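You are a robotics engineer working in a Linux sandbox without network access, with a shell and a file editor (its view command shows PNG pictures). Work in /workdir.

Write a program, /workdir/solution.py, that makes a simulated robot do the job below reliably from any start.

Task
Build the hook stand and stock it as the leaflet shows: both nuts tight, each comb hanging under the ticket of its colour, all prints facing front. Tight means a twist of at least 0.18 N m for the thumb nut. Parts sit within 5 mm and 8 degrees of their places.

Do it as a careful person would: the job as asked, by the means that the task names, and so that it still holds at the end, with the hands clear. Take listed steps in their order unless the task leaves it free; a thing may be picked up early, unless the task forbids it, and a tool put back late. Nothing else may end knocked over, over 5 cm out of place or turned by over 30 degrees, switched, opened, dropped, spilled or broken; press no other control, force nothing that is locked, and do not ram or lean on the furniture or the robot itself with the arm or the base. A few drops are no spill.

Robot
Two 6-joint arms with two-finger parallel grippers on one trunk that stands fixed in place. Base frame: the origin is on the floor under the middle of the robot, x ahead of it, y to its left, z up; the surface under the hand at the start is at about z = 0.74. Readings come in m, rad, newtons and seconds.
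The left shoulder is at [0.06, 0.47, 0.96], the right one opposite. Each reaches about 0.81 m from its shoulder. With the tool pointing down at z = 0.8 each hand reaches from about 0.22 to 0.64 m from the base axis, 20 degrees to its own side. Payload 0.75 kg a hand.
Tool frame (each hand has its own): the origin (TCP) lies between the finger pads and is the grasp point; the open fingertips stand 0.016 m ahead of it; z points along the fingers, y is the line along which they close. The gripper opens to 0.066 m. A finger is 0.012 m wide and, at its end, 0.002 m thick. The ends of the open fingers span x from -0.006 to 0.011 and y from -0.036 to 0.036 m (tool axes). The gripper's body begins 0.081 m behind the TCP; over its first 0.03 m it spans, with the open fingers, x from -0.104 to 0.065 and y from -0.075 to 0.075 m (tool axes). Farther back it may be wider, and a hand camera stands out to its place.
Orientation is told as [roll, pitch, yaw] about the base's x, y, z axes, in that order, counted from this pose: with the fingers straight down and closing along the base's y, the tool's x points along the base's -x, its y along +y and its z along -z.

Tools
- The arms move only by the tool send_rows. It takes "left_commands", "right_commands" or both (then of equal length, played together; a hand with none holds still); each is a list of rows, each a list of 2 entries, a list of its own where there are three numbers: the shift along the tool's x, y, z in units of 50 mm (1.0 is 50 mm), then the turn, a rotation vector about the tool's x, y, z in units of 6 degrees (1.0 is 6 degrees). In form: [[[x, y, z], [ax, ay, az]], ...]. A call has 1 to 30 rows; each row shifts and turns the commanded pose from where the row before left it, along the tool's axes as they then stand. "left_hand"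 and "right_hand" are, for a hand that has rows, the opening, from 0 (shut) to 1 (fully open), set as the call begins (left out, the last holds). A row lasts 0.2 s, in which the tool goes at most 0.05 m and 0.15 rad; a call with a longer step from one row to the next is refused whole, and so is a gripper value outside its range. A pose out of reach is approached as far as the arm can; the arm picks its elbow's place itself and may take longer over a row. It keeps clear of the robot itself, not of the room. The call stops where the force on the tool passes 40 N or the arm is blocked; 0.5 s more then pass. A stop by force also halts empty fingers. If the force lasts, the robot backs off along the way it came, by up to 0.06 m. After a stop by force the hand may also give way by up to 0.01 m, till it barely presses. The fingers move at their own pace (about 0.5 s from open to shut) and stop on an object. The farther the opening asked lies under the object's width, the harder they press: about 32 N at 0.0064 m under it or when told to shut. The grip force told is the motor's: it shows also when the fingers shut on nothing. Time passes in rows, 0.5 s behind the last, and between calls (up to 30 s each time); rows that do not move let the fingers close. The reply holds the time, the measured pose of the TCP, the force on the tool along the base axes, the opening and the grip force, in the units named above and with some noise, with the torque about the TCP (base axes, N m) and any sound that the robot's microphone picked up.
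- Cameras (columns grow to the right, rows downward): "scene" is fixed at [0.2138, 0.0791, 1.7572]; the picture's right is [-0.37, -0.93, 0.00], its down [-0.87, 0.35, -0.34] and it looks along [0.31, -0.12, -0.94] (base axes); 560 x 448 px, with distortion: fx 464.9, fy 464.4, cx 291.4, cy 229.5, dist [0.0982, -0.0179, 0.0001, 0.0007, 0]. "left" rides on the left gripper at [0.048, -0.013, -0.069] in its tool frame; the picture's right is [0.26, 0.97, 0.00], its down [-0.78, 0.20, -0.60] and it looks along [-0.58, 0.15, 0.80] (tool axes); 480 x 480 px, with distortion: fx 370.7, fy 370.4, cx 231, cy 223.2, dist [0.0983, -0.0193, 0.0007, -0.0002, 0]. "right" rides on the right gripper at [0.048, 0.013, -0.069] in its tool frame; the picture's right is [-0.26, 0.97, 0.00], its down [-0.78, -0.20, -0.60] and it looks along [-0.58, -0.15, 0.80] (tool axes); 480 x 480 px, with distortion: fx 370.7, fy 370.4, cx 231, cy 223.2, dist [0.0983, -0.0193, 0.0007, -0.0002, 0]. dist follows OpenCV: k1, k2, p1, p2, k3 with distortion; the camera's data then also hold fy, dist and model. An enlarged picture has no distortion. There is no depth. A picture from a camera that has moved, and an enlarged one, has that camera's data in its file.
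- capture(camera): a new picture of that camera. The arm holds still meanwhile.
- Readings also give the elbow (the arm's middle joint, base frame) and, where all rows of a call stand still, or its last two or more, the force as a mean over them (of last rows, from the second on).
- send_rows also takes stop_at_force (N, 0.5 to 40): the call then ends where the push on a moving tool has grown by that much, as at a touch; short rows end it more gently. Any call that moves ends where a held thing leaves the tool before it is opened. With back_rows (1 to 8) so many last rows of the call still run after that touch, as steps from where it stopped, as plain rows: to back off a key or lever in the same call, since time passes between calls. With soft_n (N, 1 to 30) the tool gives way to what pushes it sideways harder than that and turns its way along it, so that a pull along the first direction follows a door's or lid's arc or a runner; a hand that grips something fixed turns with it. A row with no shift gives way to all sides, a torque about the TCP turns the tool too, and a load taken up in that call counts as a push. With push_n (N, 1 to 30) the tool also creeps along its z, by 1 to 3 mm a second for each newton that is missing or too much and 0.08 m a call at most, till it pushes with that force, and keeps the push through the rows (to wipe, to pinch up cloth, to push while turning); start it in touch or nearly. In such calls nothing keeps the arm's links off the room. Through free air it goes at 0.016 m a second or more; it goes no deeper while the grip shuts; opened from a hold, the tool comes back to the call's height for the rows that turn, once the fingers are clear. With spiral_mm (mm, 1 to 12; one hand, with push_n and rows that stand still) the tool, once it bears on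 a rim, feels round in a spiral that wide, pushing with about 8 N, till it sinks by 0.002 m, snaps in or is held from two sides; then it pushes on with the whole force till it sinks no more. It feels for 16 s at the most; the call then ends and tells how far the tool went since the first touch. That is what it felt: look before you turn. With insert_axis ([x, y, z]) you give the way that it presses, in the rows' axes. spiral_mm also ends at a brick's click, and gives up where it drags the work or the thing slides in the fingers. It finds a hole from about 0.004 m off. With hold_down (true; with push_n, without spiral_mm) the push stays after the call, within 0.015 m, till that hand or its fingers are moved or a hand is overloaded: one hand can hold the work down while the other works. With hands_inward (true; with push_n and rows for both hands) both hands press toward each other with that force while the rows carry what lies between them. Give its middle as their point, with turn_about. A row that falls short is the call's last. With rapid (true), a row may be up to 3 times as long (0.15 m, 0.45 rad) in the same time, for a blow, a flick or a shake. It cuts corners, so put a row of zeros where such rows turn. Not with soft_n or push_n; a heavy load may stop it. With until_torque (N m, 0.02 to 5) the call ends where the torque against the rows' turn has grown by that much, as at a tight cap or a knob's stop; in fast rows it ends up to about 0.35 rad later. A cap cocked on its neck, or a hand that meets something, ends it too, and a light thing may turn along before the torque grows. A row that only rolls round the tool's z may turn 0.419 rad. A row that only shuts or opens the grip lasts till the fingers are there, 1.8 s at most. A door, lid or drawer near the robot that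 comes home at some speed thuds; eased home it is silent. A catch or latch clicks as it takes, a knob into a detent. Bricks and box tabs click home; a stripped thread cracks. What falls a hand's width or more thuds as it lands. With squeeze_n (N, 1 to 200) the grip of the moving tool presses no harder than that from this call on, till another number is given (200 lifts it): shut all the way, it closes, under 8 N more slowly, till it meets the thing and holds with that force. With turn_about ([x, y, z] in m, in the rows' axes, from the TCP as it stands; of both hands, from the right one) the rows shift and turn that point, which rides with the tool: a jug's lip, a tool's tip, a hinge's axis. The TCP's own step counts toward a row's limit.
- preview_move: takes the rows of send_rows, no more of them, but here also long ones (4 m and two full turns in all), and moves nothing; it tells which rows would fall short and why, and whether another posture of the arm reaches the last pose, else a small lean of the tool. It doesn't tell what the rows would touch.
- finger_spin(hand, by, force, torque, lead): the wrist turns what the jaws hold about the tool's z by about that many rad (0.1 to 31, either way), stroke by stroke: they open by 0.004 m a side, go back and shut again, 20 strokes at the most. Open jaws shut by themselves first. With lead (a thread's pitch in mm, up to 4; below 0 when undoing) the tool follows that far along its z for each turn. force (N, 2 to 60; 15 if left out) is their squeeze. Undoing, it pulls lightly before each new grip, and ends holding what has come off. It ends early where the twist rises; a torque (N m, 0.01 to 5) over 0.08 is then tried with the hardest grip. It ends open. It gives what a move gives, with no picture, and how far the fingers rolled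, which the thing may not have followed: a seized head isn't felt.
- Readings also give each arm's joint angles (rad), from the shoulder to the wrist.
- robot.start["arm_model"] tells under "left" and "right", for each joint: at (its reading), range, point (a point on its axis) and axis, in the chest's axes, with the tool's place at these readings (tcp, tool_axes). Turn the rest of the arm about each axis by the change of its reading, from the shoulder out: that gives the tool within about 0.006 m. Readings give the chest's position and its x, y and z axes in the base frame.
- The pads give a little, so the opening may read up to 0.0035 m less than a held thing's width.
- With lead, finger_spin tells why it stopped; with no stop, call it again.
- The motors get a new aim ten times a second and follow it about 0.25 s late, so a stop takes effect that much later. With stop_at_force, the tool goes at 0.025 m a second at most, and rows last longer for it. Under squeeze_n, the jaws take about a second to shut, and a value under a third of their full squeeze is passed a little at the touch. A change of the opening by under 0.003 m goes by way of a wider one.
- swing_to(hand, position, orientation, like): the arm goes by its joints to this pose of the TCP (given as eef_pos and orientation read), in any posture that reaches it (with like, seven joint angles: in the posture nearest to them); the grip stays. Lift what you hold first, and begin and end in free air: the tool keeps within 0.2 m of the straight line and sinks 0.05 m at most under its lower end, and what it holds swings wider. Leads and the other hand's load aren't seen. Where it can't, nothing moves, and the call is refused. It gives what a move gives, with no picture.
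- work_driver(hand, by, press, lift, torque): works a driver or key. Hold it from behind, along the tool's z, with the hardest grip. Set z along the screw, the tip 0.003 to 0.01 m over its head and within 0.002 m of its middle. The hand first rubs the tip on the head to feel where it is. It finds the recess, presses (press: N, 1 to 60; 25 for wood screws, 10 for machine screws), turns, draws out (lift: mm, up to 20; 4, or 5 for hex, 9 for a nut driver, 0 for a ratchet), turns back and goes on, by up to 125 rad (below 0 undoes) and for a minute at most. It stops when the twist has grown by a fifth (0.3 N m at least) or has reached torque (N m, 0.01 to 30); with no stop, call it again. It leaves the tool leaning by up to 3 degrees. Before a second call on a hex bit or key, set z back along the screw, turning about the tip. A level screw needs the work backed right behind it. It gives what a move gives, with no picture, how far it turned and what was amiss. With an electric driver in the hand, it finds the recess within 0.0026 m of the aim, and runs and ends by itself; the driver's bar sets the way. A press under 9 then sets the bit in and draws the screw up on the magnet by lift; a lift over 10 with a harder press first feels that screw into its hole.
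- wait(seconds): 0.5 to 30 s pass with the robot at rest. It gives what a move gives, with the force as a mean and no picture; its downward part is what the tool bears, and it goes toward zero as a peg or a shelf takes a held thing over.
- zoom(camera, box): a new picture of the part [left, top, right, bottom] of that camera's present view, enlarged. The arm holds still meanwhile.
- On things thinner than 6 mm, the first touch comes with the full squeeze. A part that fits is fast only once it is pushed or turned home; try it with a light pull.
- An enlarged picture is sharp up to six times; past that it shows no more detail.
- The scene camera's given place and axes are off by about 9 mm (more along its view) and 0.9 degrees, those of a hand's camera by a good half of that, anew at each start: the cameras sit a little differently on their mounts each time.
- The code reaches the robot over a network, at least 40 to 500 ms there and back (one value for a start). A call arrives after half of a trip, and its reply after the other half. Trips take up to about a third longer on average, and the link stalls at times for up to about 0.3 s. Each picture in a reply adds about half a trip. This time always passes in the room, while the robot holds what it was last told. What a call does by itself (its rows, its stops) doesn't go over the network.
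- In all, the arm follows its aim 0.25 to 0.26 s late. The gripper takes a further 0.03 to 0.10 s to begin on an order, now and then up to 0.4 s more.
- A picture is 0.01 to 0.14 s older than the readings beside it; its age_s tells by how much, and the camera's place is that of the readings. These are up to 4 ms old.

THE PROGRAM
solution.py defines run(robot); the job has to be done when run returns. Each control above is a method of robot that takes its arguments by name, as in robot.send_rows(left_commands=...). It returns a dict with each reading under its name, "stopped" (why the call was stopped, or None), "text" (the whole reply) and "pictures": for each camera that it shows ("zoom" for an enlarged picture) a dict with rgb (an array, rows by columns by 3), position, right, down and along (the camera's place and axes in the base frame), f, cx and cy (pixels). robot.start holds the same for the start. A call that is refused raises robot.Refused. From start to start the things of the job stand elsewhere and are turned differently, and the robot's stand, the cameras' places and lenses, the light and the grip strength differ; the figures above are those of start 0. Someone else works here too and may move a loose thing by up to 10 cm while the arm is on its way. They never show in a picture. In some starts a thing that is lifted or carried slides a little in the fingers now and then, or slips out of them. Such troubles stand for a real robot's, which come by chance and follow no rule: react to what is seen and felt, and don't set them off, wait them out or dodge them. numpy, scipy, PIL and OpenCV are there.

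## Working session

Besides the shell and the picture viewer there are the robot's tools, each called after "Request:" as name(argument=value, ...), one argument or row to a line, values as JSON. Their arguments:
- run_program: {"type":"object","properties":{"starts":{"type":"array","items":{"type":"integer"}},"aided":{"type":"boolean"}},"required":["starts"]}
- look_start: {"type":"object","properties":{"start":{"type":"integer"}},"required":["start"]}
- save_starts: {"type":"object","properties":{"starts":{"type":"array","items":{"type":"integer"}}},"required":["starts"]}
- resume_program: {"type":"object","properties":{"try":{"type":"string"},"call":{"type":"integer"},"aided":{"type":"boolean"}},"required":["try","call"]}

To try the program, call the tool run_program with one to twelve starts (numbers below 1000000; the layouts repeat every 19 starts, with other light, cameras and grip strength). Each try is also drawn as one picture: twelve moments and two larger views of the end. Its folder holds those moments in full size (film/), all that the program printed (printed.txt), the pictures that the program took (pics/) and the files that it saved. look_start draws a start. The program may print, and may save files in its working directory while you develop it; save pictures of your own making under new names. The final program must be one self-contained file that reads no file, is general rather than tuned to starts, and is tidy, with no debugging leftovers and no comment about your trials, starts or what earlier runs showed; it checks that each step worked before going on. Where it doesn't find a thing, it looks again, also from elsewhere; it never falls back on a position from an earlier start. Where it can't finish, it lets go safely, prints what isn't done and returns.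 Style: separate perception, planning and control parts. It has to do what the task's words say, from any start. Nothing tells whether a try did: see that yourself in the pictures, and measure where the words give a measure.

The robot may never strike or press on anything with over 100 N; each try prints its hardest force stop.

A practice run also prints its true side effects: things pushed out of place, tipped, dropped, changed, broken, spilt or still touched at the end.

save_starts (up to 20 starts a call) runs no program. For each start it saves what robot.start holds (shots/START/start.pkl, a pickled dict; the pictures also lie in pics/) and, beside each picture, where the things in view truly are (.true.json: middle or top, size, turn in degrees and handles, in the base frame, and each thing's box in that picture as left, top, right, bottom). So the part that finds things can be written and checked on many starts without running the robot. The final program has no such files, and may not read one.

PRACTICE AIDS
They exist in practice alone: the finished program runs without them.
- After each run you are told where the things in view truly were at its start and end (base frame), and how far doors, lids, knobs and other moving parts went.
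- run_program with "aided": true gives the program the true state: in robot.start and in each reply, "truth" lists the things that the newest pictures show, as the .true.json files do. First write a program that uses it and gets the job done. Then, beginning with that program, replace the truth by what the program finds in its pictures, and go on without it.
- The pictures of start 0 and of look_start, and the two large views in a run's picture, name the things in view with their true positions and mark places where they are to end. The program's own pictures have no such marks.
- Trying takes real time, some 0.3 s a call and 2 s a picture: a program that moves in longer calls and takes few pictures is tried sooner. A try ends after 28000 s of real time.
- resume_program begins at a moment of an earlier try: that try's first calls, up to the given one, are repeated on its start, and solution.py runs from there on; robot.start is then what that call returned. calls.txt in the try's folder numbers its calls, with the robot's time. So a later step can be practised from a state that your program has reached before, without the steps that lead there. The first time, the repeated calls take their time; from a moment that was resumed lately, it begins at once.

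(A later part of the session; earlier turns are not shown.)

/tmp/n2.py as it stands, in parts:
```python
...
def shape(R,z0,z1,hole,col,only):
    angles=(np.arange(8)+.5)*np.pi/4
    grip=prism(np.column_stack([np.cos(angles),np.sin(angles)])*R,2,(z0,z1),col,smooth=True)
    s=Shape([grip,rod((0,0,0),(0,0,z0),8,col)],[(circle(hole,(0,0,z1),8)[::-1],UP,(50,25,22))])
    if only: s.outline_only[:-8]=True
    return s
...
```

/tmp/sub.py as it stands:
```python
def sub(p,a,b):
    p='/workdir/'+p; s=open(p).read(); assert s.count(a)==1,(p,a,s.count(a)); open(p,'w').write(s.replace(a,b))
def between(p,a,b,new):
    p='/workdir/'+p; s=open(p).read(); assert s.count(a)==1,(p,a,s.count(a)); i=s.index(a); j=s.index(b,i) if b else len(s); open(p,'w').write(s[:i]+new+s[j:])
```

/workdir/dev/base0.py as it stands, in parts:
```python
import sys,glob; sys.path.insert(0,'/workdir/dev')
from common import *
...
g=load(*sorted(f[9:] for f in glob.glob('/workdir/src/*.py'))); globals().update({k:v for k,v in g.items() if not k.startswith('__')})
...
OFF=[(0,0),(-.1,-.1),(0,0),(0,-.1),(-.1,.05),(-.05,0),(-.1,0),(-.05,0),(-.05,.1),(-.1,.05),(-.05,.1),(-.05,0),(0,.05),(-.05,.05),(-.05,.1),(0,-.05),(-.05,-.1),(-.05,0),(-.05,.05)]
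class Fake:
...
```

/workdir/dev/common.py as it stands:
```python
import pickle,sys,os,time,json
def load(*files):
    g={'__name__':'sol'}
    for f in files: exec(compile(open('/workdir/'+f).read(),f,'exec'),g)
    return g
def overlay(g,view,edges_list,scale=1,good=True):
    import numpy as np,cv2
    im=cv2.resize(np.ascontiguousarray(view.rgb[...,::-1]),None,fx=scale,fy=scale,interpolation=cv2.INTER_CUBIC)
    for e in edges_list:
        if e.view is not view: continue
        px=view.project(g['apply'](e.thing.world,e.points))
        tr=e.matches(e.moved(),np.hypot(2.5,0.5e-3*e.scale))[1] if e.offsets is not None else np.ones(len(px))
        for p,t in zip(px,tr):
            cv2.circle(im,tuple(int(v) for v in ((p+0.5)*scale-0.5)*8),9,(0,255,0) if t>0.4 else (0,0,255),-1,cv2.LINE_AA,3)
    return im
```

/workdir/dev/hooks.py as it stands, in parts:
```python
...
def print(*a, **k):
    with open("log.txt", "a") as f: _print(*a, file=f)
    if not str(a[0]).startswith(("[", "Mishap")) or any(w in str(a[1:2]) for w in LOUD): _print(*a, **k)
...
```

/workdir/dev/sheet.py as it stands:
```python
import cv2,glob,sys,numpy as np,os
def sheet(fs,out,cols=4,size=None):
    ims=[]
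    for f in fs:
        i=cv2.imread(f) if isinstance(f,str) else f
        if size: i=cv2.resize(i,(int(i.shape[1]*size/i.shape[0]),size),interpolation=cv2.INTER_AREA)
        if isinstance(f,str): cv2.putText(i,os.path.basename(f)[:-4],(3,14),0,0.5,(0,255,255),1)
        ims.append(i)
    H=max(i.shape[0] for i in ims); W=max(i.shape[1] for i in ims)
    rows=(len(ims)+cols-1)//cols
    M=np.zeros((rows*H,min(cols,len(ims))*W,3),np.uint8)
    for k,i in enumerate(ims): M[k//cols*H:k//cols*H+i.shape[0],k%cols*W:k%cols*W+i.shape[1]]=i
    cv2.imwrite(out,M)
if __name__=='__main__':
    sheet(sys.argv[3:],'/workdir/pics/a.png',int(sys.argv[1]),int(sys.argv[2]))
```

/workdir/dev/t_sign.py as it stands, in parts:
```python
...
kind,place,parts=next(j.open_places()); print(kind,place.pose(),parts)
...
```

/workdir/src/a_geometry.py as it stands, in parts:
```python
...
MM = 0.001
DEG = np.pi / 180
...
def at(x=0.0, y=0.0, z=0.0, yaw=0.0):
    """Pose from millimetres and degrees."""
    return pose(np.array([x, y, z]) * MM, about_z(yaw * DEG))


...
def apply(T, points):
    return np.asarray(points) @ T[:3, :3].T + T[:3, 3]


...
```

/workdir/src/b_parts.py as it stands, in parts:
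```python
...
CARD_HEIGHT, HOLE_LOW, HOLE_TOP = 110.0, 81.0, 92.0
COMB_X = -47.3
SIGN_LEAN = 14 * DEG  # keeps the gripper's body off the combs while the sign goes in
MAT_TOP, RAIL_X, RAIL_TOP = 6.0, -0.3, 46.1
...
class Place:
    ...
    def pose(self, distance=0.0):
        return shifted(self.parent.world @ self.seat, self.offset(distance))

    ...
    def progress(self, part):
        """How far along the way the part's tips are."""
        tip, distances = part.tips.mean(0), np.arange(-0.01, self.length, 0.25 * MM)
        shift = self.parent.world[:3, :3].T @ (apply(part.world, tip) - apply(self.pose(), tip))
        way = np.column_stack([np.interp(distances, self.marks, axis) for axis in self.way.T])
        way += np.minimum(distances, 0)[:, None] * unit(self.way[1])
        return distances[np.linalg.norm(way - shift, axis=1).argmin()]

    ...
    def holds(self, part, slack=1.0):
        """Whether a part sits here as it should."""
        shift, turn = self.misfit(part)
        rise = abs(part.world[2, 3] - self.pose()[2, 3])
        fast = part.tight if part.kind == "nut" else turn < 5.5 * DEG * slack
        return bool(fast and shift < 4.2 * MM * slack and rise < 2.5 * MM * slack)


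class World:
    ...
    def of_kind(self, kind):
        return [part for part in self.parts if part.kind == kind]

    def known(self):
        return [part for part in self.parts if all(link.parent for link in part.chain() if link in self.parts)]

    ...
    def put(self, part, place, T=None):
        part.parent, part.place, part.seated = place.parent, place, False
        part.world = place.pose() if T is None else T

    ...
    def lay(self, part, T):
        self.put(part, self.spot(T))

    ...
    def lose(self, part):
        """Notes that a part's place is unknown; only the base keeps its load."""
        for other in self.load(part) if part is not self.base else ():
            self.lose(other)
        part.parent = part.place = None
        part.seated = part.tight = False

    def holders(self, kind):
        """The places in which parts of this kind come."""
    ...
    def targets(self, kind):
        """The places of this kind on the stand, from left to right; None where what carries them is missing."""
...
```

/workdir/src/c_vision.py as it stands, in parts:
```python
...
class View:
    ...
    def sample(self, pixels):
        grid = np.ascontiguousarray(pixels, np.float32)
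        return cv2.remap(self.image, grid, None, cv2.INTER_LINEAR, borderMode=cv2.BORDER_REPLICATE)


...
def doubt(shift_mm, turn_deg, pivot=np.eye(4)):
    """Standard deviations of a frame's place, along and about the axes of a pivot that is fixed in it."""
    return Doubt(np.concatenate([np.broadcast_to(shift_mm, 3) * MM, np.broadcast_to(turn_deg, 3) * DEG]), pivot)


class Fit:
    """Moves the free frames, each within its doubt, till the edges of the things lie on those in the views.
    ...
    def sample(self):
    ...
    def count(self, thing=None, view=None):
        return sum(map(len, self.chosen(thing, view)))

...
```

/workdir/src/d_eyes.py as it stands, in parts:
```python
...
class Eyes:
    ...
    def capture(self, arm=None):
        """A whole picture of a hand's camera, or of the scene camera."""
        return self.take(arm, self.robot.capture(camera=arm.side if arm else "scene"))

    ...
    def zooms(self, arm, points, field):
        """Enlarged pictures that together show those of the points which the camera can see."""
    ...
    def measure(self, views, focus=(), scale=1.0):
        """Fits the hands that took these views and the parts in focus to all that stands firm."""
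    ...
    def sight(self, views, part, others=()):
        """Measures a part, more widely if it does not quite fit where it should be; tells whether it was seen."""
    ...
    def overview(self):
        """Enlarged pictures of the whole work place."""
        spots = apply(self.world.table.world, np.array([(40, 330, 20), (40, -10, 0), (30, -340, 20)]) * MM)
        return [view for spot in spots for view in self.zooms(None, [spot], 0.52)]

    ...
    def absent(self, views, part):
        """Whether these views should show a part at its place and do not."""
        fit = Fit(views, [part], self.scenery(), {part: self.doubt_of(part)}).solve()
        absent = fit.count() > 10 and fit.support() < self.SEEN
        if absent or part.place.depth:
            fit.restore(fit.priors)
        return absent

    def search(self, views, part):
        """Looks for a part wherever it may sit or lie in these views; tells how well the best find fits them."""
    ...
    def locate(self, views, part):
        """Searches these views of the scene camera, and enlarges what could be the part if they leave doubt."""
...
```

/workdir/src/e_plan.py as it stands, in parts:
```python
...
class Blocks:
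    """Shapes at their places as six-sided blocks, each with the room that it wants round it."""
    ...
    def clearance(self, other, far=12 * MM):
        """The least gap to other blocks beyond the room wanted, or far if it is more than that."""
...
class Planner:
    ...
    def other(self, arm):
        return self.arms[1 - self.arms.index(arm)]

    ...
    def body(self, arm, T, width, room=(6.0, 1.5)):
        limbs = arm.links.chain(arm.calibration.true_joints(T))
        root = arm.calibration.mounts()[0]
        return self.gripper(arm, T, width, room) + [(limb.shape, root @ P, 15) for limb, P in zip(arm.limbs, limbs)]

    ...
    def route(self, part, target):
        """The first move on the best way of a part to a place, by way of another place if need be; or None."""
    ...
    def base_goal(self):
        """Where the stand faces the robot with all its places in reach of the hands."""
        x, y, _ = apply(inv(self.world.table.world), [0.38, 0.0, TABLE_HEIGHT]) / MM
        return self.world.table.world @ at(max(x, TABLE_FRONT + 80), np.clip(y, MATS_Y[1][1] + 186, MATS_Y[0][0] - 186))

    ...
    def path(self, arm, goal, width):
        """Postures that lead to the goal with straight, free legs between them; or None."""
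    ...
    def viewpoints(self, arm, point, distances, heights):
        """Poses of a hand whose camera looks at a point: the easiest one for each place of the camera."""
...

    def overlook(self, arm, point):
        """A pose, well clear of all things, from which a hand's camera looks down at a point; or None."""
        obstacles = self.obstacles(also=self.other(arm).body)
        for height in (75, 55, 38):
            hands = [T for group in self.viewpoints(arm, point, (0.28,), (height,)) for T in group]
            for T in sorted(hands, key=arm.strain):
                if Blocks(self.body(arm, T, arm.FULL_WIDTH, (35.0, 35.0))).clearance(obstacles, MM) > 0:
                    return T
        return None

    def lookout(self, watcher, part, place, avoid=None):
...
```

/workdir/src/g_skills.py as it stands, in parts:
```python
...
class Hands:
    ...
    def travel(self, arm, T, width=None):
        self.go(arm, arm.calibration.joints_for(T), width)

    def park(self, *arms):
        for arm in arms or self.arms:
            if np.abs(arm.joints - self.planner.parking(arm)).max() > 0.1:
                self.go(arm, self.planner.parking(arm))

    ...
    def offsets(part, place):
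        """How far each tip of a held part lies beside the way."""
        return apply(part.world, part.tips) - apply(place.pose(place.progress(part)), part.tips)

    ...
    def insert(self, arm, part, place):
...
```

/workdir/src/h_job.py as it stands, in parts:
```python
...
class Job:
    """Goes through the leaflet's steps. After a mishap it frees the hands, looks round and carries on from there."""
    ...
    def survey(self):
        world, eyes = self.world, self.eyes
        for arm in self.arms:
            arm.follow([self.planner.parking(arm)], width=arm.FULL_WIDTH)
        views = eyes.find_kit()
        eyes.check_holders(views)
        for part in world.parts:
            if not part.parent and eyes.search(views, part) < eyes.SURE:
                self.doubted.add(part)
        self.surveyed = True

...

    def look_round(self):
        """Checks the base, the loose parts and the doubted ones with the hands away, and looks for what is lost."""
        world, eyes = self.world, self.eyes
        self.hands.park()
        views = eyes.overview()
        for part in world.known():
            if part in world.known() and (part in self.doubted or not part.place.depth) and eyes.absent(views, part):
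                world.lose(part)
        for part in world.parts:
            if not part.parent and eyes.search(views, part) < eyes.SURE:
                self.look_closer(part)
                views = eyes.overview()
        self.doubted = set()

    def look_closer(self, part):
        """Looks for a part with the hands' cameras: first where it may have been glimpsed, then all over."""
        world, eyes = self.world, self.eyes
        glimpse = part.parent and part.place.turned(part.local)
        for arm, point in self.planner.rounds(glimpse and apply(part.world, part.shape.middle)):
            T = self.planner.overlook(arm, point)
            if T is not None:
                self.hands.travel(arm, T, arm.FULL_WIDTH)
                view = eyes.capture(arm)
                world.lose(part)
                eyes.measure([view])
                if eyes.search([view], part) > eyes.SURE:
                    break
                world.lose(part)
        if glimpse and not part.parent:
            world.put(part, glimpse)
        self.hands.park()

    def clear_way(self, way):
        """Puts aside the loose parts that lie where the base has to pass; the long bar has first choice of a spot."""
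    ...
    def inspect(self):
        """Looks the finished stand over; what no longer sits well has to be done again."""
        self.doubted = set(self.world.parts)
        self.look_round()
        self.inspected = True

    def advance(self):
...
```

```bash
cd /workdir && cat src/f_arm.py
```

```text
# ======================================================================================
# Control: the arms
# ======================================================================================

class Links:
    """Kinematics of an arm with waist, shoulder, elbow and a wrist whose three axes meet."""

    def __init__(self, model, chest):
        self.used = [i for i, (low, high) in enumerate(model["range"]) if high > low]
        points, axes, angles = (np.array(model[key])[self.used] for key in ("point", "axis", "at"))
        self.signs = np.where([True, False, False, True, False, True], np.sign(axes[0, 2]), 1.0)
        self.limits = np.array(model["range"])[self.used]
        self.shoulder = points[1] + chest
        upper = points[2] - points[1]
        self.upper, self.fore = np.linalg.norm(upper), np.linalg.norm(points[4] - points[2])
        self.hand = np.linalg.norm(model["tcp"] - points[4])
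        self.crook = np.arctan2(upper @ about_z(angles[0] * self.signs[0])[:, 0], upper[2]) - angles[1]

    def chain(self, joints):
        """Poses of the upper arm, the forearm and the tool."""
        waist = about_z(joints[0])
        upper, fore = waist @ about_y(joints[1] + self.crook), waist @ about_y(joints[1] + joints[2])
        tool = fore @ about_z(joints[3]) @ about_y(joints[4]) @ about_z(joints[5])
        elbow = self.shoulder + upper[:, 2] * self.upper
        tcp = elbow + fore[:, 2] * self.fore + tool[:, 2] * self.hand
        return pose(self.shoulder, upper), pose(elbow, fore), pose(tcp, tool)

    def tool(self, joints):
        return self.chain(joints)[2]

    def jacobian(self, joints):
        upper, fore, tool = self.chain(joints)
        axes = np.array([UP, upper[:3, 1], fore[:3, 1], fore[:3, 2], fore[:3, :3] @ about_z(joints[3])[:, 1], tool[:3, 2]])
        levers = [tool[:3, 3] - self.shoulder] * 2 + [tool[:3, 3] - fore[:3, 3]] + [tool[:3, 2] * self.hand] * 3
        return np.hstack([cross(axes, np.array(levers)), axes]).T

    def joints_for(self, T):
        """The postures with the elbow up and the wrist bent down; the arm is straight if a pose is too far."""
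        x, y, z = np.moveaxis(T[..., :3, 3] - T[..., :3, 2] * self.hand - self.shoulder, -1, 0)
        cosine = (x * x + y * y + z * z - self.upper ** 2 - self.fore ** 2) / (2 * self.upper * self.fore)
        waist, bend = np.arctan2(y, x), np.arccos(np.clip(cosine, -1, 1))
        lean = (np.arctan2(np.hypot(x, y), z)
                - np.arctan2(self.fore * np.sin(bend), self.upper + self.fore * np.cos(bend)))
        cw, sw, cp, sp = (f(angle)[..., None] for angle in (waist, lean + bend) for f in (np.cos, np.sin))
        outward, sideways = cw * T[..., 0, :3] + sw * T[..., 1, :3], cw * T[..., 1, :3] - sw * T[..., 0, :3]
        across, along = cp * outward - sp * T[..., 2, :3], sp * outward + cp * T[..., 2, :3]
        return np.stack([waist, lean - self.crook, bend + self.crook, np.arctan2(sideways[..., 2], across[..., 2]),
                         np.arccos(np.clip(along[..., 2], -1, 1)), np.arctan2(along[..., 1], -along[..., 0])], -1)

    def strain(self, joints):
        """0 for an easy posture, 1 where the arm is as stretched or a joint as far turned as may be used."""
        margins = np.minimum(joints - self.limits[:, 0], self.limits[:, 1] - joints).min(-1)
        return np.max([(1.0 - joints[..., 2] + self.crook) / 0.6, (0.6 - joints[..., 4]) / 0.35,
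                       (0.4 - margins) / 0.3, (np.abs(joints[..., 3]) - 1.3) / 0.8, 0 * margins], 0)


class Calibration:
    """Where the tool truly is for a reading: joint offsets, sag and the arm's place, learnt from pictures."""
    NOISE = doubt(0.8, 0.15).sizes

    def __init__(self, links):
        self.links = links
        self.values = np.zeros(19)
        root = doubt((12, 12, 3), (0.3, 0.3, 0.7)).sizes
        self.covariance = np.diag(np.concatenate([[0.025] * 6, [0.02] * 4, root, [0.4 * DEG] * 3]) ** 2)
        self.last, self.rest = np.full(6, 9.0), np.zeros(6)

    def loads(self, joints):
        """What the offsets and the weight of the outer arm add to each joint, for each of their values."""
        drop = self.links.jacobian(joints)[2]
        return np.hstack([np.eye(6), np.diag(-drop / [1, 0.5, 0.3, 0.2, 0.2, 1])[:, 1:5]])

    def offsets(self, joints):
        nearness = np.exp(-np.sum((joints - self.last) ** 2) / 0.3)
        return self.loads(joints) @ self.values[:10] + self.rest * nearness

    def mounts(self):
        shoulder = pose(self.links.shoulder)
        return twisted(shoulder, self.values[10:16]) @ inv(shoulder), pose(rotation=rot(self.values[16:]))

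    def chain(self, joints):
        (root, tip), (upper, fore, tool) = self.mounts(), self.links.chain(joints + self.offsets(joints))
        return root @ upper, root @ fore, root @ tool @ tip

    def tool(self, joints):
        return self.chain(joints)[2]

    def true_joints(self, T):
        root, tip = self.mounts()
        return self.links.joints_for(inv(root) @ T @ inv(tip))

    def joints_for(self, T):
        """What the joints read when the tool is truly at this pose."""
        joints = true = self.true_joints(T)
        for _ in range(2):
            joints = true - self.offsets(joints)
        return joints

    def effects(self, joints):
        T, root = self.tool(joints), np.eye(6)
        root[:3, 3:] = cross(np.eye(3), T[:3, 3] - self.links.shoulder).T
        return np.hstack([self.links.jacobian(joints) @ self.loads(joints), root, np.eye(6)[:, 3:] @ T[:3, :3]])

    def uncertainty(self, joints):
        """The doubt of the tool's place at a posture."""
        effects = np.kron(np.eye(2), self.tool(joints)[:3, :3].T) @ self.effects(joints)
        return Doubt(np.sqrt(np.diag(effects @ self.covariance @ effects.T) + 2 * self.NOISE ** 2), np.eye(4))

    def learn(self, joints, seen, trusted):
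        """Takes in the tool's place as seen; only a well seen place in a new posture teaches the whole model."""
        self.rest = np.zeros(6)
        if trusted and np.abs(joints - self.last).max() > 0.08:
            effects = self.effects(joints)
            gain = self.covariance @ effects.T @ np.linalg.inv(
                effects @ self.covariance @ effects.T + np.diag(self.NOISE ** 2))
            self.values += gain @ twist_between(self.tool(joints), seen)
            self.covariance -= gain @ effects @ self.covariance
        self.last = joints.copy()
        self.rest = wrap(self.true_joints(seen) - joints - self.offsets(joints))


class Arm:
    """One arm with its gripper and camera. Its frames tell where they truly are.

    The joints stop short of their command by their friction. So the command carries a lead in the direction in
    which each joint last turned, and the lag that was left after the last move. While its fingers are at a part,
    opening is how far they may open there; dock is the place that a held part is going into or out of.
    """
    SLACK = np.array([2.0, 15, 4, 2, 2, 2]) * 1e-3
    FULL_WIDTH = 0.066
    STILL = [[0.0, 0.0, 0.0], [0.0, 0.0, 0.0]]
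    misses = []

    def __init__(self, robot, side):
        self.robot, self.side, self.sign = robot, side, 1 if side == "left" else -1
        self.links = Links(robot.start["arm_model"][side], np.array(robot.start["chest position"]))
        self.calibration = Calibration(self.links)
        self.hand = Frame(f"{side} hand", np.eye(4), None, SHAPES[f"{side} hand"])
        self.fingers = [Frame(name, np.eye(4), self.hand, SHAPES[name]) for name in ("first finger", "second finger")]
        self.limbs = [Frame(name, np.eye(4), None, SHAPES[name]) for name in ("upper arm", "forearm")]
        self.joints = self.width = self.reply = self.held = self.dock = self.opening = None
        self.read(robot.start)
        self.command, self.lead, self.lag = self.joints.copy(), np.zeros(6), np.zeros(6)
        self.told_mount = inv(self.links.tool(self.joints)) @ camera_pose(robot.start["pictures"][side])
        self.camera = Frame(f"{side} camera", self.told_mount, self.hand)

    @property
    def body(self):
        return self.limbs + [self.hand] + self.fingers

    def strain(self, T):
        return self.links.strain(self.calibration.true_joints(T))

    def read(self, reply):
        """Takes the joint angles from a reply, made finer by the tool's pose that it tells."""
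        roll, pitch, yaw = reply[f"{self.side}_orientation"]
        told = pose(reply[f"{self.side}_eef_pos"], about_z(yaw) @ about_y(pitch) @ rot([roll, 0, 0]) @ about_y(np.pi))
        self.width, self.reply = reply[f"{self.side}_width"], reply
        self.match(np.array(reply[f"{self.side}_joint angles"])[self.links.used] * self.links.signs, told, 8.0)

    def read_picture(self, picture):
        """Joints creep while they wait; a picture tells where they have got to."""
        self.match(self.joints, camera_pose(picture) @ inv(self.told_mount), 2.0)

    def match(self, joints, told, weight):
        weights = np.repeat([weight, 1.0], 3)
        jacobian = self.links.jacobian(joints) * weights[:, None]
        error = twist_between(self.links.tool(joints), told) * weights
        self.joints = joints + np.linalg.solve(jacobian.T @ jacobian + 0.003 * weight * np.eye(6), jacobian.T @ error)
        self.place_frames()

    def place_frames(self):
        self.limbs[0].local, self.limbs[1].local, self.hand.local = self.calibration.chain(self.joints)
        for finger, sign in zip(self.fingers, (1, -1)):
            finger.local = pose((0, sign * self.width / 2, 0))

    def rows_to(self, aim, pace=1.0):
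        """Rows that take the motors' command straight to these joint angles."""
        poses = [self.links.tool(joints) for joints in np.linspace(self.command, aim, 9)]
        shift, turn = np.max([gap_between(a, b) for a, b in zip(poses, poses[1:])], 0) * 8
        count = int(max(shift / 0.044, turn / 0.135) / pace) + 1
        poses = [self.links.tool(joints) for joints in np.linspace(self.command, aim, count + 1)]
        self.command = np.array(aim)
        steps = [inv(a) @ b for a, b in zip(poses, poses[1:])]
        return [[(step[:3, 3] / 0.05).tolist(), (rotvec(step[:3, :3]) / (6 * DEG)).tolist()] for step in steps]

    def send(self, rows, width=None, **options):
        if width is not None:
            options[f"{self.side}_hand"] = float(np.clip(width / self.FULL_WIDTH, 0, 1))
        for first in range(0, len(rows), 30):
            self.read(self.robot.send_rows(**{f"{self.side}_commands": rows[first:first + 30]}, **options))
            if self.reply["stopped"]:
                self.forget_command()
                raise Trouble(f"the {self.side} arm was stopped: {self.reply['stopped']}")
        self.lag = self.command - self.joints - self.lead

    def forget_command(self):
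        self.command, self.lead, self.lag = self.joints.copy(), np.zeros(6), np.zeros(6)

    def set_width(self, width, **options):
        lag = self.lag
        self.send([self.STILL], width, **options)
        self.lag = lag

    def shut(self, squeeze=200):
        self.set_width(0.0, squeeze_n=squeeze)

    def roll(self, goal, step=0.41, **options):
        """Turns the last joint alone to this angle; tells whether a rise in the torque ended that early."""
        angle = goal - self.command[5]
        count = int(abs(angle) / step) + 1
        rows = [[[0.0, 0.0, 0.0], [0.0, 0.0, angle / count / (6 * DEG)]]] * count
        self.command[5] = goal
        try:
            self.send(rows, **options)
        except Trouble:
            if "torque" not in self.reply["stopped"]:
                raise
        return bool(self.reply["stopped"])

    def lead_for(self, change):
        """Joints that turn back must first take up the slack of their friction; gives what that adds."""
        before, self.lead = self.lead, np.where(np.abs(change) > 5e-4, np.sign(change) * self.SLACK, self.lead)
        return self.lead - before

    def rows_along(self, path, pace):
        rows, last, lag = [], self.joints, self.lag
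        for joints in path:
            if np.abs(self.lead_for(joints - last)).max() > 0.01 and np.abs(joints - last).max() > 0.01:
                rows += self.rows_to(last + lag + self.lead)
            lag = lag * np.exp(-np.sum((joints - last) ** 2))
            rows += self.rows_to(joints + lag + self.lead, pace)
            last = joints
        return rows

    def follow(self, path, pace=1.0, width=None):
        """Goes through these postures."""
        rows = self.rows_along(path, pace)
        self.send(rows + [self.STILL] * (len(rows) > 4), width)

    def line(self, *poses):
        """Postures along straight lines from the hand's place through these poses."""
        path, last = [], self.hand.world
        for T in poses:
            twist = twist_between(last, T)
            count = int(max(np.linalg.norm(twist[:3]) / 0.02, np.linalg.norm(twist[3:]) / 0.1)) + 1
            path += [self.calibration.joints_for(twisted(last, twist * k / count)) for k in range(1, count + 1)]
            last = T
        path = np.array(path)
        if self.links.strain(path).max() > 1.5 or np.abs(np.diff([self.joints, *path], axis=0)).max() > 0.8:
            raise Trouble(f"the {self.side} arm cannot go straight there")
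        return path

    def step_to(self, T, point=PINCH, lean=0.5 * DEG):
        """A short move that puts a point of the hand right and leaves a slight lean as it is."""
        now = self.hand.world
        turn = twist_between(now, T)[3:]
        rotation = rot(turn * (np.linalg.norm(turn) > lean)) @ now[:3, :3]
        lag = self.lag
        self.follow(self.line(pose(apply(T, point) - rotation @ point, rotation)), 0.5)
        miss = np.linalg.norm(apply(self.hand.world, point) - apply(T, point))
        self.misses = self.misses + [lag] if miss > 5 * MM else []
        if len(self.misses) > 1 or miss > 12 * MM:
            self.ease(self.misses[0])
            raise Trouble(f"something is in the way of the {self.side} hand")

    def ease(self, lag):
        """Takes back the push that has built up since the command had this lag."""
        self.send(self.rows_to(self.joints + self.lead + lag))
        self.misses = []


def steer(aims):
    """Sends each arm's command toward its pose in one call; what the arms fall short by is left as a pull."""
    rows = {}
    for arm, T in aims.items():
        joints = arm.calibration.joints_for(T)
        arm.lead_for(joints - (arm.command - arm.lead - arm.lag))
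        rows[arm] = arm.rows_to(joints + arm.lead + arm.lag, 0.15)
    count = max(map(len, rows.values()))
    reply = arm.robot.send_rows(**{f"{arm.side}_commands": own + [arm.STILL] * (count - len(own))
                                   for arm, own in rows.items()})
    for arm in aims:
        arm.read(reply)
        if reply["stopped"]:
            arm.forget_command()
    return not reply["stopped"]
```

```bash
cd /workdir && cat src/g_skills.py
```

```text
# ======================================================================================
# Control: taking parts and putting them in
# ======================================================================================

class Hands:
    """Carries out the planner's moves, looking before and after each touch."""
    STROKE, TWIST = 2.7, 0.28

    def __init__(self, world, arms, eyes, planner):
        self.world, self.arms, self.eyes, self.planner = world, arms, eyes, planner

    def go(self, arm, goal, width=None):
        """Takes an arm to a posture; the other arm makes way if it has to."""
        widest, other = max(arm.width, width or 0), self.planner.other(arm)
        path = self.planner.path(arm, goal, widest)
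        if path is None and not other.held:
            for joints in self.planner.path(other, self.planner.parking(other), other.width) or ():
                other.follow([joints])
            path = self.planner.path(arm, goal, widest)
        if path is None:
            raise Trouble(f"there is no free way for the {arm.side} arm")
        for joints in path:
            arm.follow([joints], 0.7 if arm.held else 1.0, width)

    def travel(self, arm, T, width=None):
        self.go(arm, arm.calibration.joints_for(T), width)

    def park(self, *arms):
        for arm in arms or self.arms:
            if np.abs(arm.joints - self.planner.parking(arm)).max() > 0.1:
                self.go(arm, self.planner.parking(arm))

    def approach(self, arm, part, grasp, opening):
        """Brings the open fingers round a part."""
        planned = part.world
        self.travel(arm, planned @ grasp @ back(STANDOFF), max(LOOK_WIDTH, opening))
        for distances in ((STANDOFF, 24 * MM, 14 * MM), (8 * MM, 3 * MM, 0.0)):
            views = [self.eyes.capture(arm)]
            if not part.place.depth:
                views += self.eyes.zooms(None, [apply(part.world @ grasp, PINCH)], 0.2)
            if not self.eyes.sight(views, part):
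                if distances[0] == STANDOFF:
                    raise Missing(part)
                continue
            shift, turn = gap_between(planned @ grasp, part.world @ grasp)
            if shift > 10 * MM or turn > 12 * DEG:
                raise Moved(f"the {part.name} lies otherwise than thought")
            arm.opening = opening
            for distance in distances:
                if distance == STANDOFF:
                    arm.follow(arm.line(part.world @ grasp @ back(STANDOFF - 8 * MM)), 0.5, opening)
                else:
                    arm.step_to(part.world @ grasp @ back(distance))
        for _ in range(2):
            if np.linalg.norm(apply(arm.hand.world, PINCH) - apply(part.world @ grasp, PINCH)) > 1.8 * MM:
                arm.step_to(part.world @ grasp)

    def grip(self, move):
        arm, part = move.arm, move.part
        self.approach(arm, part, move.grasp, move.openings[0])
        arm.shut()
        if not self.has_hold(move) or arm.width > move.width + 3.5 * MM:
            raise Trouble(f"the fingers did not close on the {part.name} as they should")

    @staticmethod
    def has_hold(move):
        return move.arm.width > max(move.width - 5 * MM, 0.6 * MM)

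    def slide(self, moves, way):
        """Draws the base through these poses; the hands aim ahead of it by as much as it takes to move it."""
        base = self.world.base
        for move in moves:
            self.grip(move)
        holds = {move.arm: inv(base.world) @ move.arm.hand.world for move in moves}
        ahead, limit = np.zeros(6), doubt((35, 35, 0), (0, 0, 10)).sizes
        for T in [*way[1:], *[way[-1]] * 4]:
            free = steer({arm: twisted(T, ahead) @ hold for arm, hold in holds.items()})
            self.world.lay(base, self.held_base(holds))
            error = twist_between(base.world, T)
            if not free or np.linalg.norm(error[:3]) > 35 * MM or self.near(base.world, way[-1], 0.4):
                break
            ahead = np.clip(ahead + 0.6 * error, -limit, limit)
        steer({arm: arm.hand.world for arm in holds})
        for move in moves:
            self.withdraw(move.arm)

    @staticmethod
    def near(T, goal, scale=1.0):
        shift, turn = gap_between(T, goal)
        return shift < 12 * MM * scale and turn < 3 * DEG * scale

    @staticmethod
    def held_base(holds):
        """The level pose of the base that agrees best with the hands that hold it."""
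        own = np.array([hold[:3, 3] + side * Y for hold in holds.values() for side in (-0.01, 0.01)])
        seen = np.array([apply(arm.hand.world @ inv(hold), points)
                         for (arm, hold), points in zip(holds.items(), own.reshape(-1, 2, 3))]).reshape(-1, 3)
        own, seen = (points[:, :2] @ [1, 1j] for points in (own, seen))
        turn = np.angle(np.vdot(own - own.mean(), seen - seen.mean()))
        origin = seen.mean() - own.mean() * np.exp(1j * turn)
        return pose((origin.real, origin.imag, TABLE_HEIGHT), about_z(turn))

    def pick(self, move):
        arm, part = move.arm, move.part
        self.grip(move)
        arm.dock = part.place.turned(part.local)
        self.take_hold(arm, part, move.grasp)
        self.undock(arm)

    def undock(self, arm):
        """Draws a held part out along the way of its place; off a wire it goes in short steps."""
        part, place, hand = arm.held, arm.dock, arm.hand.world
        now = max(place.progress(part), 0)
        if place.play > 1:
            self.glide(arm, part, place, [*np.arange(now + 3.4 * MM, place.depth + 8 * MM, 8 * MM), place.length])
        else:
            lifts = [shifted(hand, place.offset(s) - place.offset(now)) for s in place.marks[place.marks > now]]
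            arm.follow(arm.line(*lifts), 0.25)
        arm.dock = arm.opening = None

    @staticmethod
    def take_hold(arm, part, grasp):
        """Notes that a part is held: the pads have centred it and turned it square to themselves."""
        part.attach(arm.hand)
        part.place, part.seated, arm.held = None, False, part
        error = twist_between(pose(PINCH), part.local @ grasp @ pose(PINCH)) * [1, 0, 1, 0, 1, 0]
        part.local = twisted(pose(PINCH), error) @ inv(grasp @ pose(PINCH))

    @staticmethod
    def withdraw(arm):
        opening, arm.opening = arm.opening, None
        arm.set_width(opening)
        arm.follow(arm.line(arm.hand.world @ back(STANDOFF)), 0.35)

    def watch(self, arm, part, place, wide):
        """Measures a held part against a place with all three cameras."""
        eyes, watcher = self.eyes, self.planner.other(arm)
        tips = (apply(part.world, part.tips) + apply(place.pose(place.depth), part.tips)) / 2
        views = eyes.zooms(None, tips, eyes.FIELD) + eyes.zooms(watcher, tips, eyes.FIELD)
        views += [eyes.capture(watcher)] if wide else []
        views += [eyes.capture(arm)]
        if not eyes.sight(views, part, [place.parent] * (place.parent is not self.world.table)):
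            raise Missing(part)

    @staticmethod
    def offsets(part, place):
        """How far each tip of a held part lies beside the way."""
        return apply(part.world, part.tips) - apply(place.pose(place.progress(part)), part.tips)

    def glide(self, arm, part, place, distances):
        """Steps along the way; a small error is only partly taken out, lest the sticky joints hunt."""
        point = apply(part.local, part.tips.mean(0))
        lean = min(0.5 * DEG, 0.5 * MM / (np.ptp(part.tips, axis=0).max() / 2 + 1e-6))
        for distance in distances:
            error = self.offsets(part, place).mean(0)
            aim = shifted(place.pose(distance), 0.3 * error * (np.linalg.norm(error) < 1.5 * MM))
            arm.step_to(aim @ inv(part.local), point, lean)

    def line_up(self, arm, part, place):
        """Brings a held part to just before the mouth of a place."""
        for attempt in range(4):
            steps = place.depth + np.array([30, 20, 13, 8.5, 5.5, 3.5]) * MM
            self.glide(arm, part, place, steps[steps < place.progress(part) - MM])
            if not attempt:
                self.watch(arm, part, place, False)
            for _ in range(3):
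                error, distance = np.linalg.norm(self.offsets(part, place), axis=1).max(), place.progress(part)
                if error < (0.8 + 0.25 * attempt) * MM * place.play:
                    return
                if distance > place.depth + 0.8 * MM:
                    self.glide(arm, part, place, [max(distance - MM, place.depth + 0.3 * MM)])
            self.glide(arm, part, place, [place.depth + 14 * MM])
        raise Trouble(f"the {part.name} could not be lined up")

    def push_home(self, arm, part, place):
        """Goes on along the way till the part is home or stuck, and eases off; gives the distance that is left."""
        stalls, lag = 0, arm.lag
        for _ in range(30):
            before = place.progress(part)
            inside = place.depth - before
            step = 3 * MM if inside < 5 * MM or stalls else np.clip(before - MM, 3 * MM, 9 * MM)
            if place.play > 1:
                self.glide(arm, part, place, [max(before - step, 1.8 * MM)])
            elif inside < 1.5 * MM:
                self.glide(arm, part, place, [before - step])
            else:
                arm.step_to(shifted(arm.hand.world, place.offset(before - step) - place.offset(before)))
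            after = place.progress(part)
            if place.play > 1 and after < 4 * MM and np.linalg.norm(self.offsets(part, place)) < 1.5 * MM:
                return 0.0
            stalls = stalls + 1 if before - after < 0.35 * step else 0
            lag = lag if stalls else arm.lag
            if stalls >= (1 if after < 1.5 * MM else 3) or after < -1.5 * MM:
                break
        if stalls:
            arm.ease(lag)
        return place.progress(part)

    def insert(self, arm, part, place):
        watcher, tried = self.planner.other(arm), None
        enough = place.depth - 2 * MM if part.kind == "nut" else 3 * MM * max(place.play - 0.5, 1)
        for attempt in range(4):
            if attempt % 2 == 0:
                lookout = self.planner.lookout(watcher, part, place, tried)
                if lookout is not None:
                    self.travel(watcher, lookout, watcher.FULL_WIDTH)
                tried = watcher.hand.world
            self.watch(arm, part, place, True)
            self.line_up(arm, part, place)
            if self.push_home(arm, part, place) < enough:
                return
            self.watch(arm, part, place, False)
            if place.progress(part) < enough:
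                return
            self.glide(arm, part, place, np.arange(place.progress(part), place.depth + 14 * MM, 7 * MM)[1:])
        raise Trouble(f"the {part.name} does not go in")

    def set_down(self, arm, part, place):
        views = [self.eyes.capture(arm)] + self.eyes.zooms(None, [part.world[:3, 3]], 3 * part.shape.radius)
        if not self.eyes.sight(views, part):
            raise Missing(part)
        self.glide(arm, part, place, [12 * MM, 6 * MM])
        self.push_home(arm, part, place)

    def start_thread(self, arm, nut, place):
        self.park(self.planner.other(arm))
        arm.roll(self.STROKE, 0.25, until_torque=0.15)
        self.world.put(nut, place, place.pose(place.progress(nut)))
        arm.held = arm.dock = None

    def regrip(self, move, angle, squeeze):
        """Opens the fingers round a nut, turns the wrist back to an angle and shuts them on the stud's axis."""
        arm, nut = move.arm, move.part
        arm.set_width(arm.opening)
        arm.roll(angle)
        aim = nut.world @ at(yaw=wrap(yaw_of(arm.hand.world @ inv(move.grasp)) - yaw_of(nut.world)) / DEG) @ move.grasp
        for _ in range(2):
            if np.linalg.norm((aim - arm.hand.world)[:3, 3] * [1, 1, 0.6]) > 1.8 * MM:
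                arm.step_to(aim, PINCH * UP, 1.5 * DEG)
        arm.shut(squeeze)
        if arm.width < move.width - 6 * MM:
            raise Missing(nut)

    def tighten(self, move):
        """Spins a nut down with light, long strokes of the wrist, and pulls it tight with a slow one."""
        arm, nut = move.arm, move.part
        for _ in range(14):
            self.regrip(move, -self.STROKE, 12)
            seated = arm.roll(self.STROKE, 0.3, until_torque=0.1)
            drop = PITCH * MM * (arm.joints[5] + self.STROKE) / (2 * np.pi)
            nut.world = nut.place.pose(max(nut.place.progress(nut) - drop, MM))
            if seated:
                self.regrip(move, np.clip(arm.joints[5], -2.0, 1.2), 200)
                if arm.roll(arm.command[5] + 1.1, 0.04, until_torque=self.TWIST):
                    nut.tight = True
                    return
        raise Trouble("the nut does not get tight")

    def release(self, arm):
        """Lets a held part go in the place where it is docked."""
        part, place = arm.held, arm.dock
        if place.depth:
            self.world.put(part, place.rest or place)
        else:
            self.world.lay(part, shifted(place.pose(), self.offsets(part, place).mean(0)))
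        arm.held = arm.dock = None

    def check(self, arm, part):
        """Draws back from a part that was let go and looks at how it sits."""
        self.withdraw(arm)
        eyes, points = self.eyes, apply(part.world, np.vstack([part.shape.middle, part.tips]))
        views = eyes.zooms(None, points, eyes.FIELD) + [eyes.capture(arm)]
        views += eyes.zooms(self.planner.other(arm), points, eyes.FIELD) if part.place.depth else []
        if not eyes.sight(views, part):
            raise Missing(part)
        part.seated = part.place.holds(part)

    def deliver(self, move):
        arm, part, place = move.arm, move.part, move.place
        self.travel(arm, place.pose(place.length) @ inv(part.local))
        arm.dock, arm.opening = place, move.openings[1]
        if not place.depth:
            self.set_down(arm, part, place)
        else:
            self.insert(arm, part, place)
        if part.kind == "nut" and place.depth:
            self.start_thread(arm, part, place)
            self.tighten(move)
        else:
            self.release(arm)
        self.check(arm, part)

    def carry(self, move):
        """Takes a part to a place. A nut that is on its stud already is eased by a stroke and screwed down again."""
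        arm, part = move.arm, move.part
        if part.kind == "nut" and part.place.depth:
            self.approach(arm, part, move.grasp, move.openings[0])
            self.regrip(move, self.STROKE, 200)
            arm.roll(-self.STROKE, 0.15)
            self.tighten(move)
            self.check(arm, part)
        else:
            self.pick(move)
            self.deliver(move)

    def disengage(self, move):
        """After a mishap, gets the hands clear of the places; a part that is caught in one is left there."""
        for arm in self.arms:
            part = arm.held
            if part and not self.has_hold(move):
                self.world.lose(part)
                arm.held = arm.dock = None
                arm.opening = None if arm.opening is None else arm.width
            elif part and arm.dock and arm.dock.progress(part) < max(arm.dock.depth - 3 * MM, 3 * MM):
                self.release(arm)
                self.check(arm, part)
            elif part and arm.dock:
                self.undock(arm)
            if not arm.held and arm.opening:
                self.withdraw(arm)
```

```bash
cd /workdir && cat dev/sub.py && cat dev/t_sign.py && cat > /tmp/e1.py <<'EOF'
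import sys; sys.path.insert(0, "/workdir/dev")
from sub import *
sub("src/b_parts.py", "COMB_X = -47.3", "COMB_X = -50.0")
sub("src/b_parts.py", "SIGN_LEAN = 14 * DEG", "SIGN_LEAN = 17 * DEG")
sub("src/b_parts.py", '''        return bool(fast and shift < 4.2 * MM * slack and rise < 2.5 * MM * slack)''',
 '''        return bool(fast and shift < (3.2 if part.kind == "comb" else 4.2) * MM * slack and rise < 2.5 * MM * slack)''')
sub("src/g_skills.py", '''            for _ in range(3):
                error, distance = np.linalg.norm(self.offsets(part, place), axis=1).max(), place.progress(part)
                if error < (0.8 + 0.25 * attempt) * MM * place.play:
                    return
                if distance > place.depth + 0.8 * MM:
''', '''            for left in (3, 2, 1, 0):
                error, distance = np.linalg.norm(self.offsets(part, place), axis=1).max(), place.progress(part)
                if error < (0.8 + 0.25 * attempt) * MM * place.play:
                    return
                if left and distance > place.depth + 0.8 * MM:
''')
sub("src/e_plan.py", '''    def overlook(self, arm, point):
        """A pose, well clear of all things, from which a hand's camera looks down at a point; or None."""
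        obstacles = self.obstacles(also=self.other(arm).body)
        for height in (75, 55, 38):
            hands = [T for group in self.viewpoints(arm, point, (0.28,), (height,)) for T in group]
            for T in sorted(hands, key=arm.strain):
                if Blocks(self.body(arm, T, arm.FULL_WIDTH, (35.0, 35.0))).clearance(obstacles, MM) > 0:
                    return T
        return None
''', '''    def outlooks(self, arm, point, heights):
        """Poses, well clear of all things, from which a hand's camera looks at a point."""
        obstacles = self.obstacles(also=self.other(arm).body)
        for hands in self.viewpoints(arm, point, (0.28,), heights):
            yield from itertools.islice((T for T in hands if Blocks(
                self.body(arm, T, arm.FULL_WIDTH, (35.0, 35.0))).clearance(obstacles, MM) > 0), 1)

    def overlook(self, arm, point):
        """An easy pose from which a hand's camera looks down at a point as steeply as it can; or None."""
        for height in (75, 55, 38):
            if hands := list(self.outlooks(arm, point, (height,))):
                return min(hands, key=arm.strain)
        return None

    def vantage(self, arm, parts):
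        """The pose from which a hand's camera shows these parts best; or None."""
        middle = np.mean([apply(part.world, part.shape.middle) for part in parts], 0)
        scenery = [thing for thing in self.eyes.scenery() if thing not in arm.body]
        fit = Fit([self.eyes.lenses[arm]], parts, scenery, {arm.hand: doubt(1, 1)})
        options, now = [(0.0, None)], arm.hand.local
        for T in list(self.outlooks(arm, middle, (20, 40, 65))):
            arm.hand.local = T
            fit.sample()
            options.append((sum(fit.count(part) ** 0.5 for part in parts), T))
        arm.hand.local = now
        return max(options, key=lambda option: option[0])[1]
''')
sub("src/h_job.py", "            if not part.parent and eyes.search(views, part) < eyes.SURE:\n                self.doubted.add(part)", "            if not part.parent and eyes.locate(views, part) < eyes.SURE:\n                self.doubted.add(part)")
between("src/h_job.py", "    def look_round(self):", "    def look_closer(self, part):", '''    def look_round(self):
        """Checks the base, the loose parts and the doubted ones with the hands away, and looks for what is lost."""
        world, eyes = self.world, self.eyes
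        self.hands.park()
        views = eyes.overview()
        unseen = [part for part in world.known()
                  if (part in self.doubted or not part.place.depth) and eyes.absent(views, part)]
        if caught := [part for part in unseen if part.place.depth]:
            unseen = [part for part in unseen if part not in caught] + self.review(caught)
        for part in unseen:
            world.lose(part)
        for part in world.parts:
            if not part.parent and eyes.locate(views, part) < eyes.SURE:
                self.look_closer(part)
                views = eyes.overview()
        self.doubted = set()

    def review(self, parts):
        """Looks with all cameras at how parts sit in their places; gives those that are not seen there."""
        eyes, views = self.eyes, []
        points = [apply(part.world, part.shape.middle) for part in parts]
        hands = {arm: T for arm in self.arms if (T := self.hands.post(arm, self.planner.vantage(arm, parts)))}
        for arm in hands:
            views += [eyes.capture(arm)] + eyes.zooms(arm, points, 0.2)
        views += eyes.zooms(None, points, 0.2)
        seen = eyes.measure(views, parts[::-1]).seen
        unseen = [part for part in parts if seen[part] < eyes.SEEN and not eyes.sight(views, part)]
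        for part in parts:
            part.seated = part.place.holds(part, 1.25 if part.seated else 1.0)
        self.hands.park()
        return unseen

''')
sub("src/h_job.py", '''        eyes, views = self.eyes, []
        points = [apply(part.world, part.shape.middle) for part in parts]
        hands = {arm: T for arm in self.arms if (T := self.hands.post(arm, self.planner.vantage(arm, parts)))}
        for arm in hands:
            views += [eyes.capture(arm)] + eyes.zooms(arm, points, 0.2)
''', '''        eyes, lookers, views = self.eyes, [], []
        points = [apply(part.world, part.shape.middle) for part in parts]
        for arm in self.arms:
            if (T := self.planner.vantage(arm, parts)) is not None:
                self.hands.travel(arm, T, arm.FULL_WIDTH)
                lookers.append(arm)
        for arm in lookers:
            views += [eyes.capture(arm)] + eyes.zooms(arm, points, 0.2)
''')
sub("src/h_job.py", '''        self.doubted = set(self.world.parts)
        self.look_round()
        self.inspected = True
''', '''        self.hands.park()
        self.doubted = set(self.review([part for part in self.world.parts if part.kind in self.world.STEPS[4:]]))
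        self.inspected = True
''')
EOF
python3 /tmp/e1.py && ./build.sh && echo ok
```

```text
def sub(p,a,b):
    p='/workdir/'+p; s=open(p).read(); assert s.count(a)==1,(p,a,s.count(a)); open(p,'w').write(s.replace(a,b))
def between(p,a,b,new):
    p='/workdir/'+p; s=open(p).read(); assert s.count(a)==1,(p,a,s.count(a)); i=s.index(a); j=s.index(b,i) if b else len(s); open(p,'w').write(s[:i]+new+s[j:])
from base0 import *
dev(); from base0 import *
j=undump('/workdir/runs/027_start0/state1245.pkl',None); DEV['job']=j; w=j.world; P=j.planner
for p in w.parts: p.tips=np.array(KINDS[p.kind].tips)*MM
kind,place,parts=next(j.open_places()); print(kind,place.pose(),parts)
sign=list(parts)[0]
obst=P.obstacles(sign)
G=P.grasps(sign)
for c,arm,i,pl in P.choices(sign,sign.place.turned(sign.local),place)[:8]:
    g=G.poses[i]
    print(arm.side,round(c,2),apply(g,PINCH)*1e3,g[:3,2].round(2),g[:3,0].round(2),[round(Blocks(P.body(arm,pl.pose(s)@g,0.004,(0,0))).clearance(obst,.03)*1e3,1) for s in (0,.006,.012,.024,.04)],P.room(arm,sign,pl,g,.004,obst,False))
print(P.route(sign,place))
ok
```

```bash
cd /workdir && cat dev/base0.py && cd dev && python3 t_sign.py 2>&1 | cut -c1-220 | grep -v "^ \|^\[\[" | head -20
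```

```text
import sys,glob; sys.path.insert(0,'/workdir/dev')
from common import *
from sheet import sheet
g=load(*sorted(f[9:] for f in glob.glob('/workdir/src/*.py'))); globals().update({k:v for k,v in g.items() if not k.startswith('__')})
np.set_printoptions(precision=2,suppress=True,linewidth=200)
U=np.array([1e3,1e3,1e3,57.3,57.3,57.3])
OFF=[(0,0),(-.1,-.1),(0,0),(0,-.1),(-.1,.05),(-.05,0),(-.1,0),(-.05,0),(-.05,.1),(-.1,.05),(-.05,.1),(-.05,0),(0,.05),(-.05,.05),(-.05,.1),(0,-.05),(-.05,-.1),(-.05,0),(-.05,.05)]
class Fake:
    def __init__(s,n): s.start=pickle.load(open(f'/workdir/shots/{n}/start.pkl','rb')); s.truth=json.load(open(f'/workdir/shots/{n}/pics/000_scene.true.json'))['things']
    def capture(s,camera): return {'pictures':{camera:s.start['pictures'][camera]}}
    def zoom(s,camera,box):
        p=dict(s.start['pictures'][camera]); v=View(p,None); k=v.size[0]/(box[2]-box[0])
        f=p['f']*k; lo=v.flats(np.array([(box[0]+box[2])/2,(box[1]+box[3])/2])); c=v.size/2-lo*f
        G=np.stack(np.meshgrid(*map(np.arange,v.size)),-1); im=cv2.remap(p['rgb'],np.float32(v.pixels((G-c)/f)),None,cv2.INTER_CUBIC)
        q={k:p[k] for k in('position','right','down','along')}; q.update(rgb=im,f=f,cx=c[0],cy=c[1]); return {'pictures':{'zoom':q}}
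class Replay:
    """pictures of a run, in order"""
    Refused=Exception
    def __init__(s,run):
        s.dir=f'/workdir/runs/{run}'; s.start=pickle.load(open(f'/workdir/shots/{int(run.split("start")[1])%19}/start.pkl','rb')); s.files=[f for f in sorted(glob.glob(s.dir+'/pics/*.png')) if '/000_' not in f]
    def capture(s,**k):
        f=s.files.pop(0); p=json.load(open(f[:-4]+'.json')); p['rgb']=cv2.imread(f)[...,::-1]; return {'pictures':{'x':p},'text':''}
    zoom=capture
def dev():
    exec(compile(open('/workdir/dev/hooks.py').read(),'hooks','exec'),g); globals().update({k:v for k,v in g.items() if not k.startswith('__')}); g['DEV']['save']=False; g['print']=g['_print']; globals()['print']=g['_print']
    np.set_printoptions(precision=2,suppress=True,linewidth=200); return g
def draw(view,edges,scale=1):
    view.rgb=np.uint8(view.image.clip(0,255)); return overlay(g,view,edges,scale)
sign [[ 0.95 -0.01 -0.3   0.32]
left 0.09 [ 0. -4. 30.] [ 0.  0. -1.] [-0.  1.  0.] [np.float64(2.7), np.float64(2.7), np.float64(2.8), np.float64(9.7), np.float64(22.5)] (inf, 0.0)
left 0.09 [ 0.  4. 30.] [ 0.  0. -1.] [-0.  1.  0.] [np.float64(10.7), np.float64(10.7), np.float64(10.8), np.float64(11.1), np.float64(22.5)] (np.float64(0.5539028108013945), 0.022000000000000002)
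left 0.11 [ 0. -4. 30.] [ 0.   -0.17 -0.98] [ 0.    0.98 -0.17] [np.float64(4.2), np.float64(5.2), np.float64(6.2), np.float64(8.3), np.float64(18.3)] (inf, 0.0)
left 0.11 [ 0.  4. 30.] [ 0.   -0.17 -0.98] [ 0.    0.98 -0.17] [np.float64(-3.6), np.float64(-2.6), np.float64(-1.6), np.float64(5.5), np.float64(18.3)] (inf, 0.0)
left 0.21 [ 0.  4. 30.] [ 0.    0.17 -0.98] [-0.    0.98  0.17] [np.float64(-5.8), np.float64(-4.8), np.float64(-3.8), np.float64(4.3), np.float64(17.1)] (inf, 0.0)
left 0.33 [ 0. -4. 30.] [ 0.    0.17 -0.98] [-0.    0.98  0.17] [np.float64(-13.7), np.float64(-11.8), np.float64(-6.2), np.float64(5.4), np.float64(18.0)] (inf, 0.0)
left 0.86 [ 0. -4. 30.] [ 0.   -0.34 -0.94] [ 0.    0.94 -0.34] [np.float64(-13.0), np.float64(-11.1), np.float64(-9.1), np.float64(-0.3), np.float64(11.9)] (inf, 0.0)
left 1.01 [ 0.  4. 30.] [ 0.   -0.34 -0.94] [ 0.    0.94 -0.34] [np.float64(-17.2), np.float64(-14.0), np.float64(-8.6), np.float64(2.4), np.float64(14.4)] (inf, 0.0)
[0 0s 1r]  route sign 2.89 0.2s
Move(cost=np.float64(2.890946373020612), part=<sol.Part object at 0x7f9674343a10>, arm=<sol.Arm object at 0x7f96744f9d30>, grasp=array([[ 0.  , -1.  ,  0.  ,  0.  ],
```

```bash
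cd /workdir/dev && cat > t_sign2.py <<'EOF'
from base0 import *
rng=np.random.default_rng(0)
for lean in (17,21):
  g['SIGN_LEAN']=lean*DEG; out=[]
  for n in (0,1,3,4,5,6,8,12,13,15,16):
    j=Job(Fake(n)); w=j.world; P=j.planner
    w.table.local=pose((.47+OFF[n][0],OFF[n][1],.74))
    row=[]
    for k in range(4):
        w.lay(w.base,P.base_goal()@at(*rng.uniform(-8,8,2),0,rng.uniform(-2.5,2.5)))
        for kind in w.STEPS[1:-1]:
            for part,place in zip(w.of_kind(kind),w.targets(kind)):
                w.put(part,place,place.pose()@at(rng.uniform(-3,3),rng.uniform(-2,2),0,rng.uniform(-4,4)) if kind=='comb' else None)
        s=w.parts[-1]; w.put(s,w.holders('sign')[0])
        m=P.route(s,w.targets('sign')[0]); row.append(m and round(float(m.cost),1))
    out.append((n,row))
  print(lean,out)
EOF
python3 t_sign2.py
```

```text
Traceback (most recent call last):
  File "/workdir/dev/t_sign2.py", line 6, in <module>
    j=Job(Fake(n)); w=j.world; P=j.planner
  File "src/h_job.py", line 16, in __init__
    self.mishaps = Trouble, robot.Refused
                            ^^^^^^^^^^^^^
AttributeError: 'Fake' object has no attribute 'Refused'
```

```bash
cd /workdir/dev && sed -i 's/^class Fake:$/class Fake:\n    Refused=ZeroDivisionError/' base0.py && python3 t_sign2.py
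```

```text
17 [(0, [0.9, 3.2, 1.0, 2.2]), (1, [2.9, 2.8, 1.7, 3.7]), (3, [None, 2.3, 2.5, None]), (4, [0.6, 1.0, 0.6, 0.8]), (5, [0.6, 0.8, 0.5, 0.9]), (6, [0.6, 0.7, 0.6, 1.0]), (8, [0.8, 1.0, 0.8, 0.6]), (12, [0.5, 0.7, 0.5, 1.1]), (13, [0.5, 0.8, 0.8, 0.8]), (15, [1.7, 2.6, 2.2, 0.9]), (16, [2.7, 1.8, 1.6, 1.9])]
21 [(0, [1.8, None, None, None]), (1, [1.6, 1.5, 1.9, None]), (3, [None, 2.6, None, 2.4]), (4, [0.6, 0.6, 0.6, 0.6]), (5, [0.6, 0.6, 0.6, 0.6]), (6, [0.6, 0.6, 0.6, 0.6]), (8, [0.6, 0.6, 0.6, 0.6]), (12, [0.6, 0.6, 0.6, 0.6]), (13, [0.6, 0.6, 0.6, 0.6]), (15, [None, None, None, None]), (16, [2.5, 2.8, 2.5, 1.8])]
```

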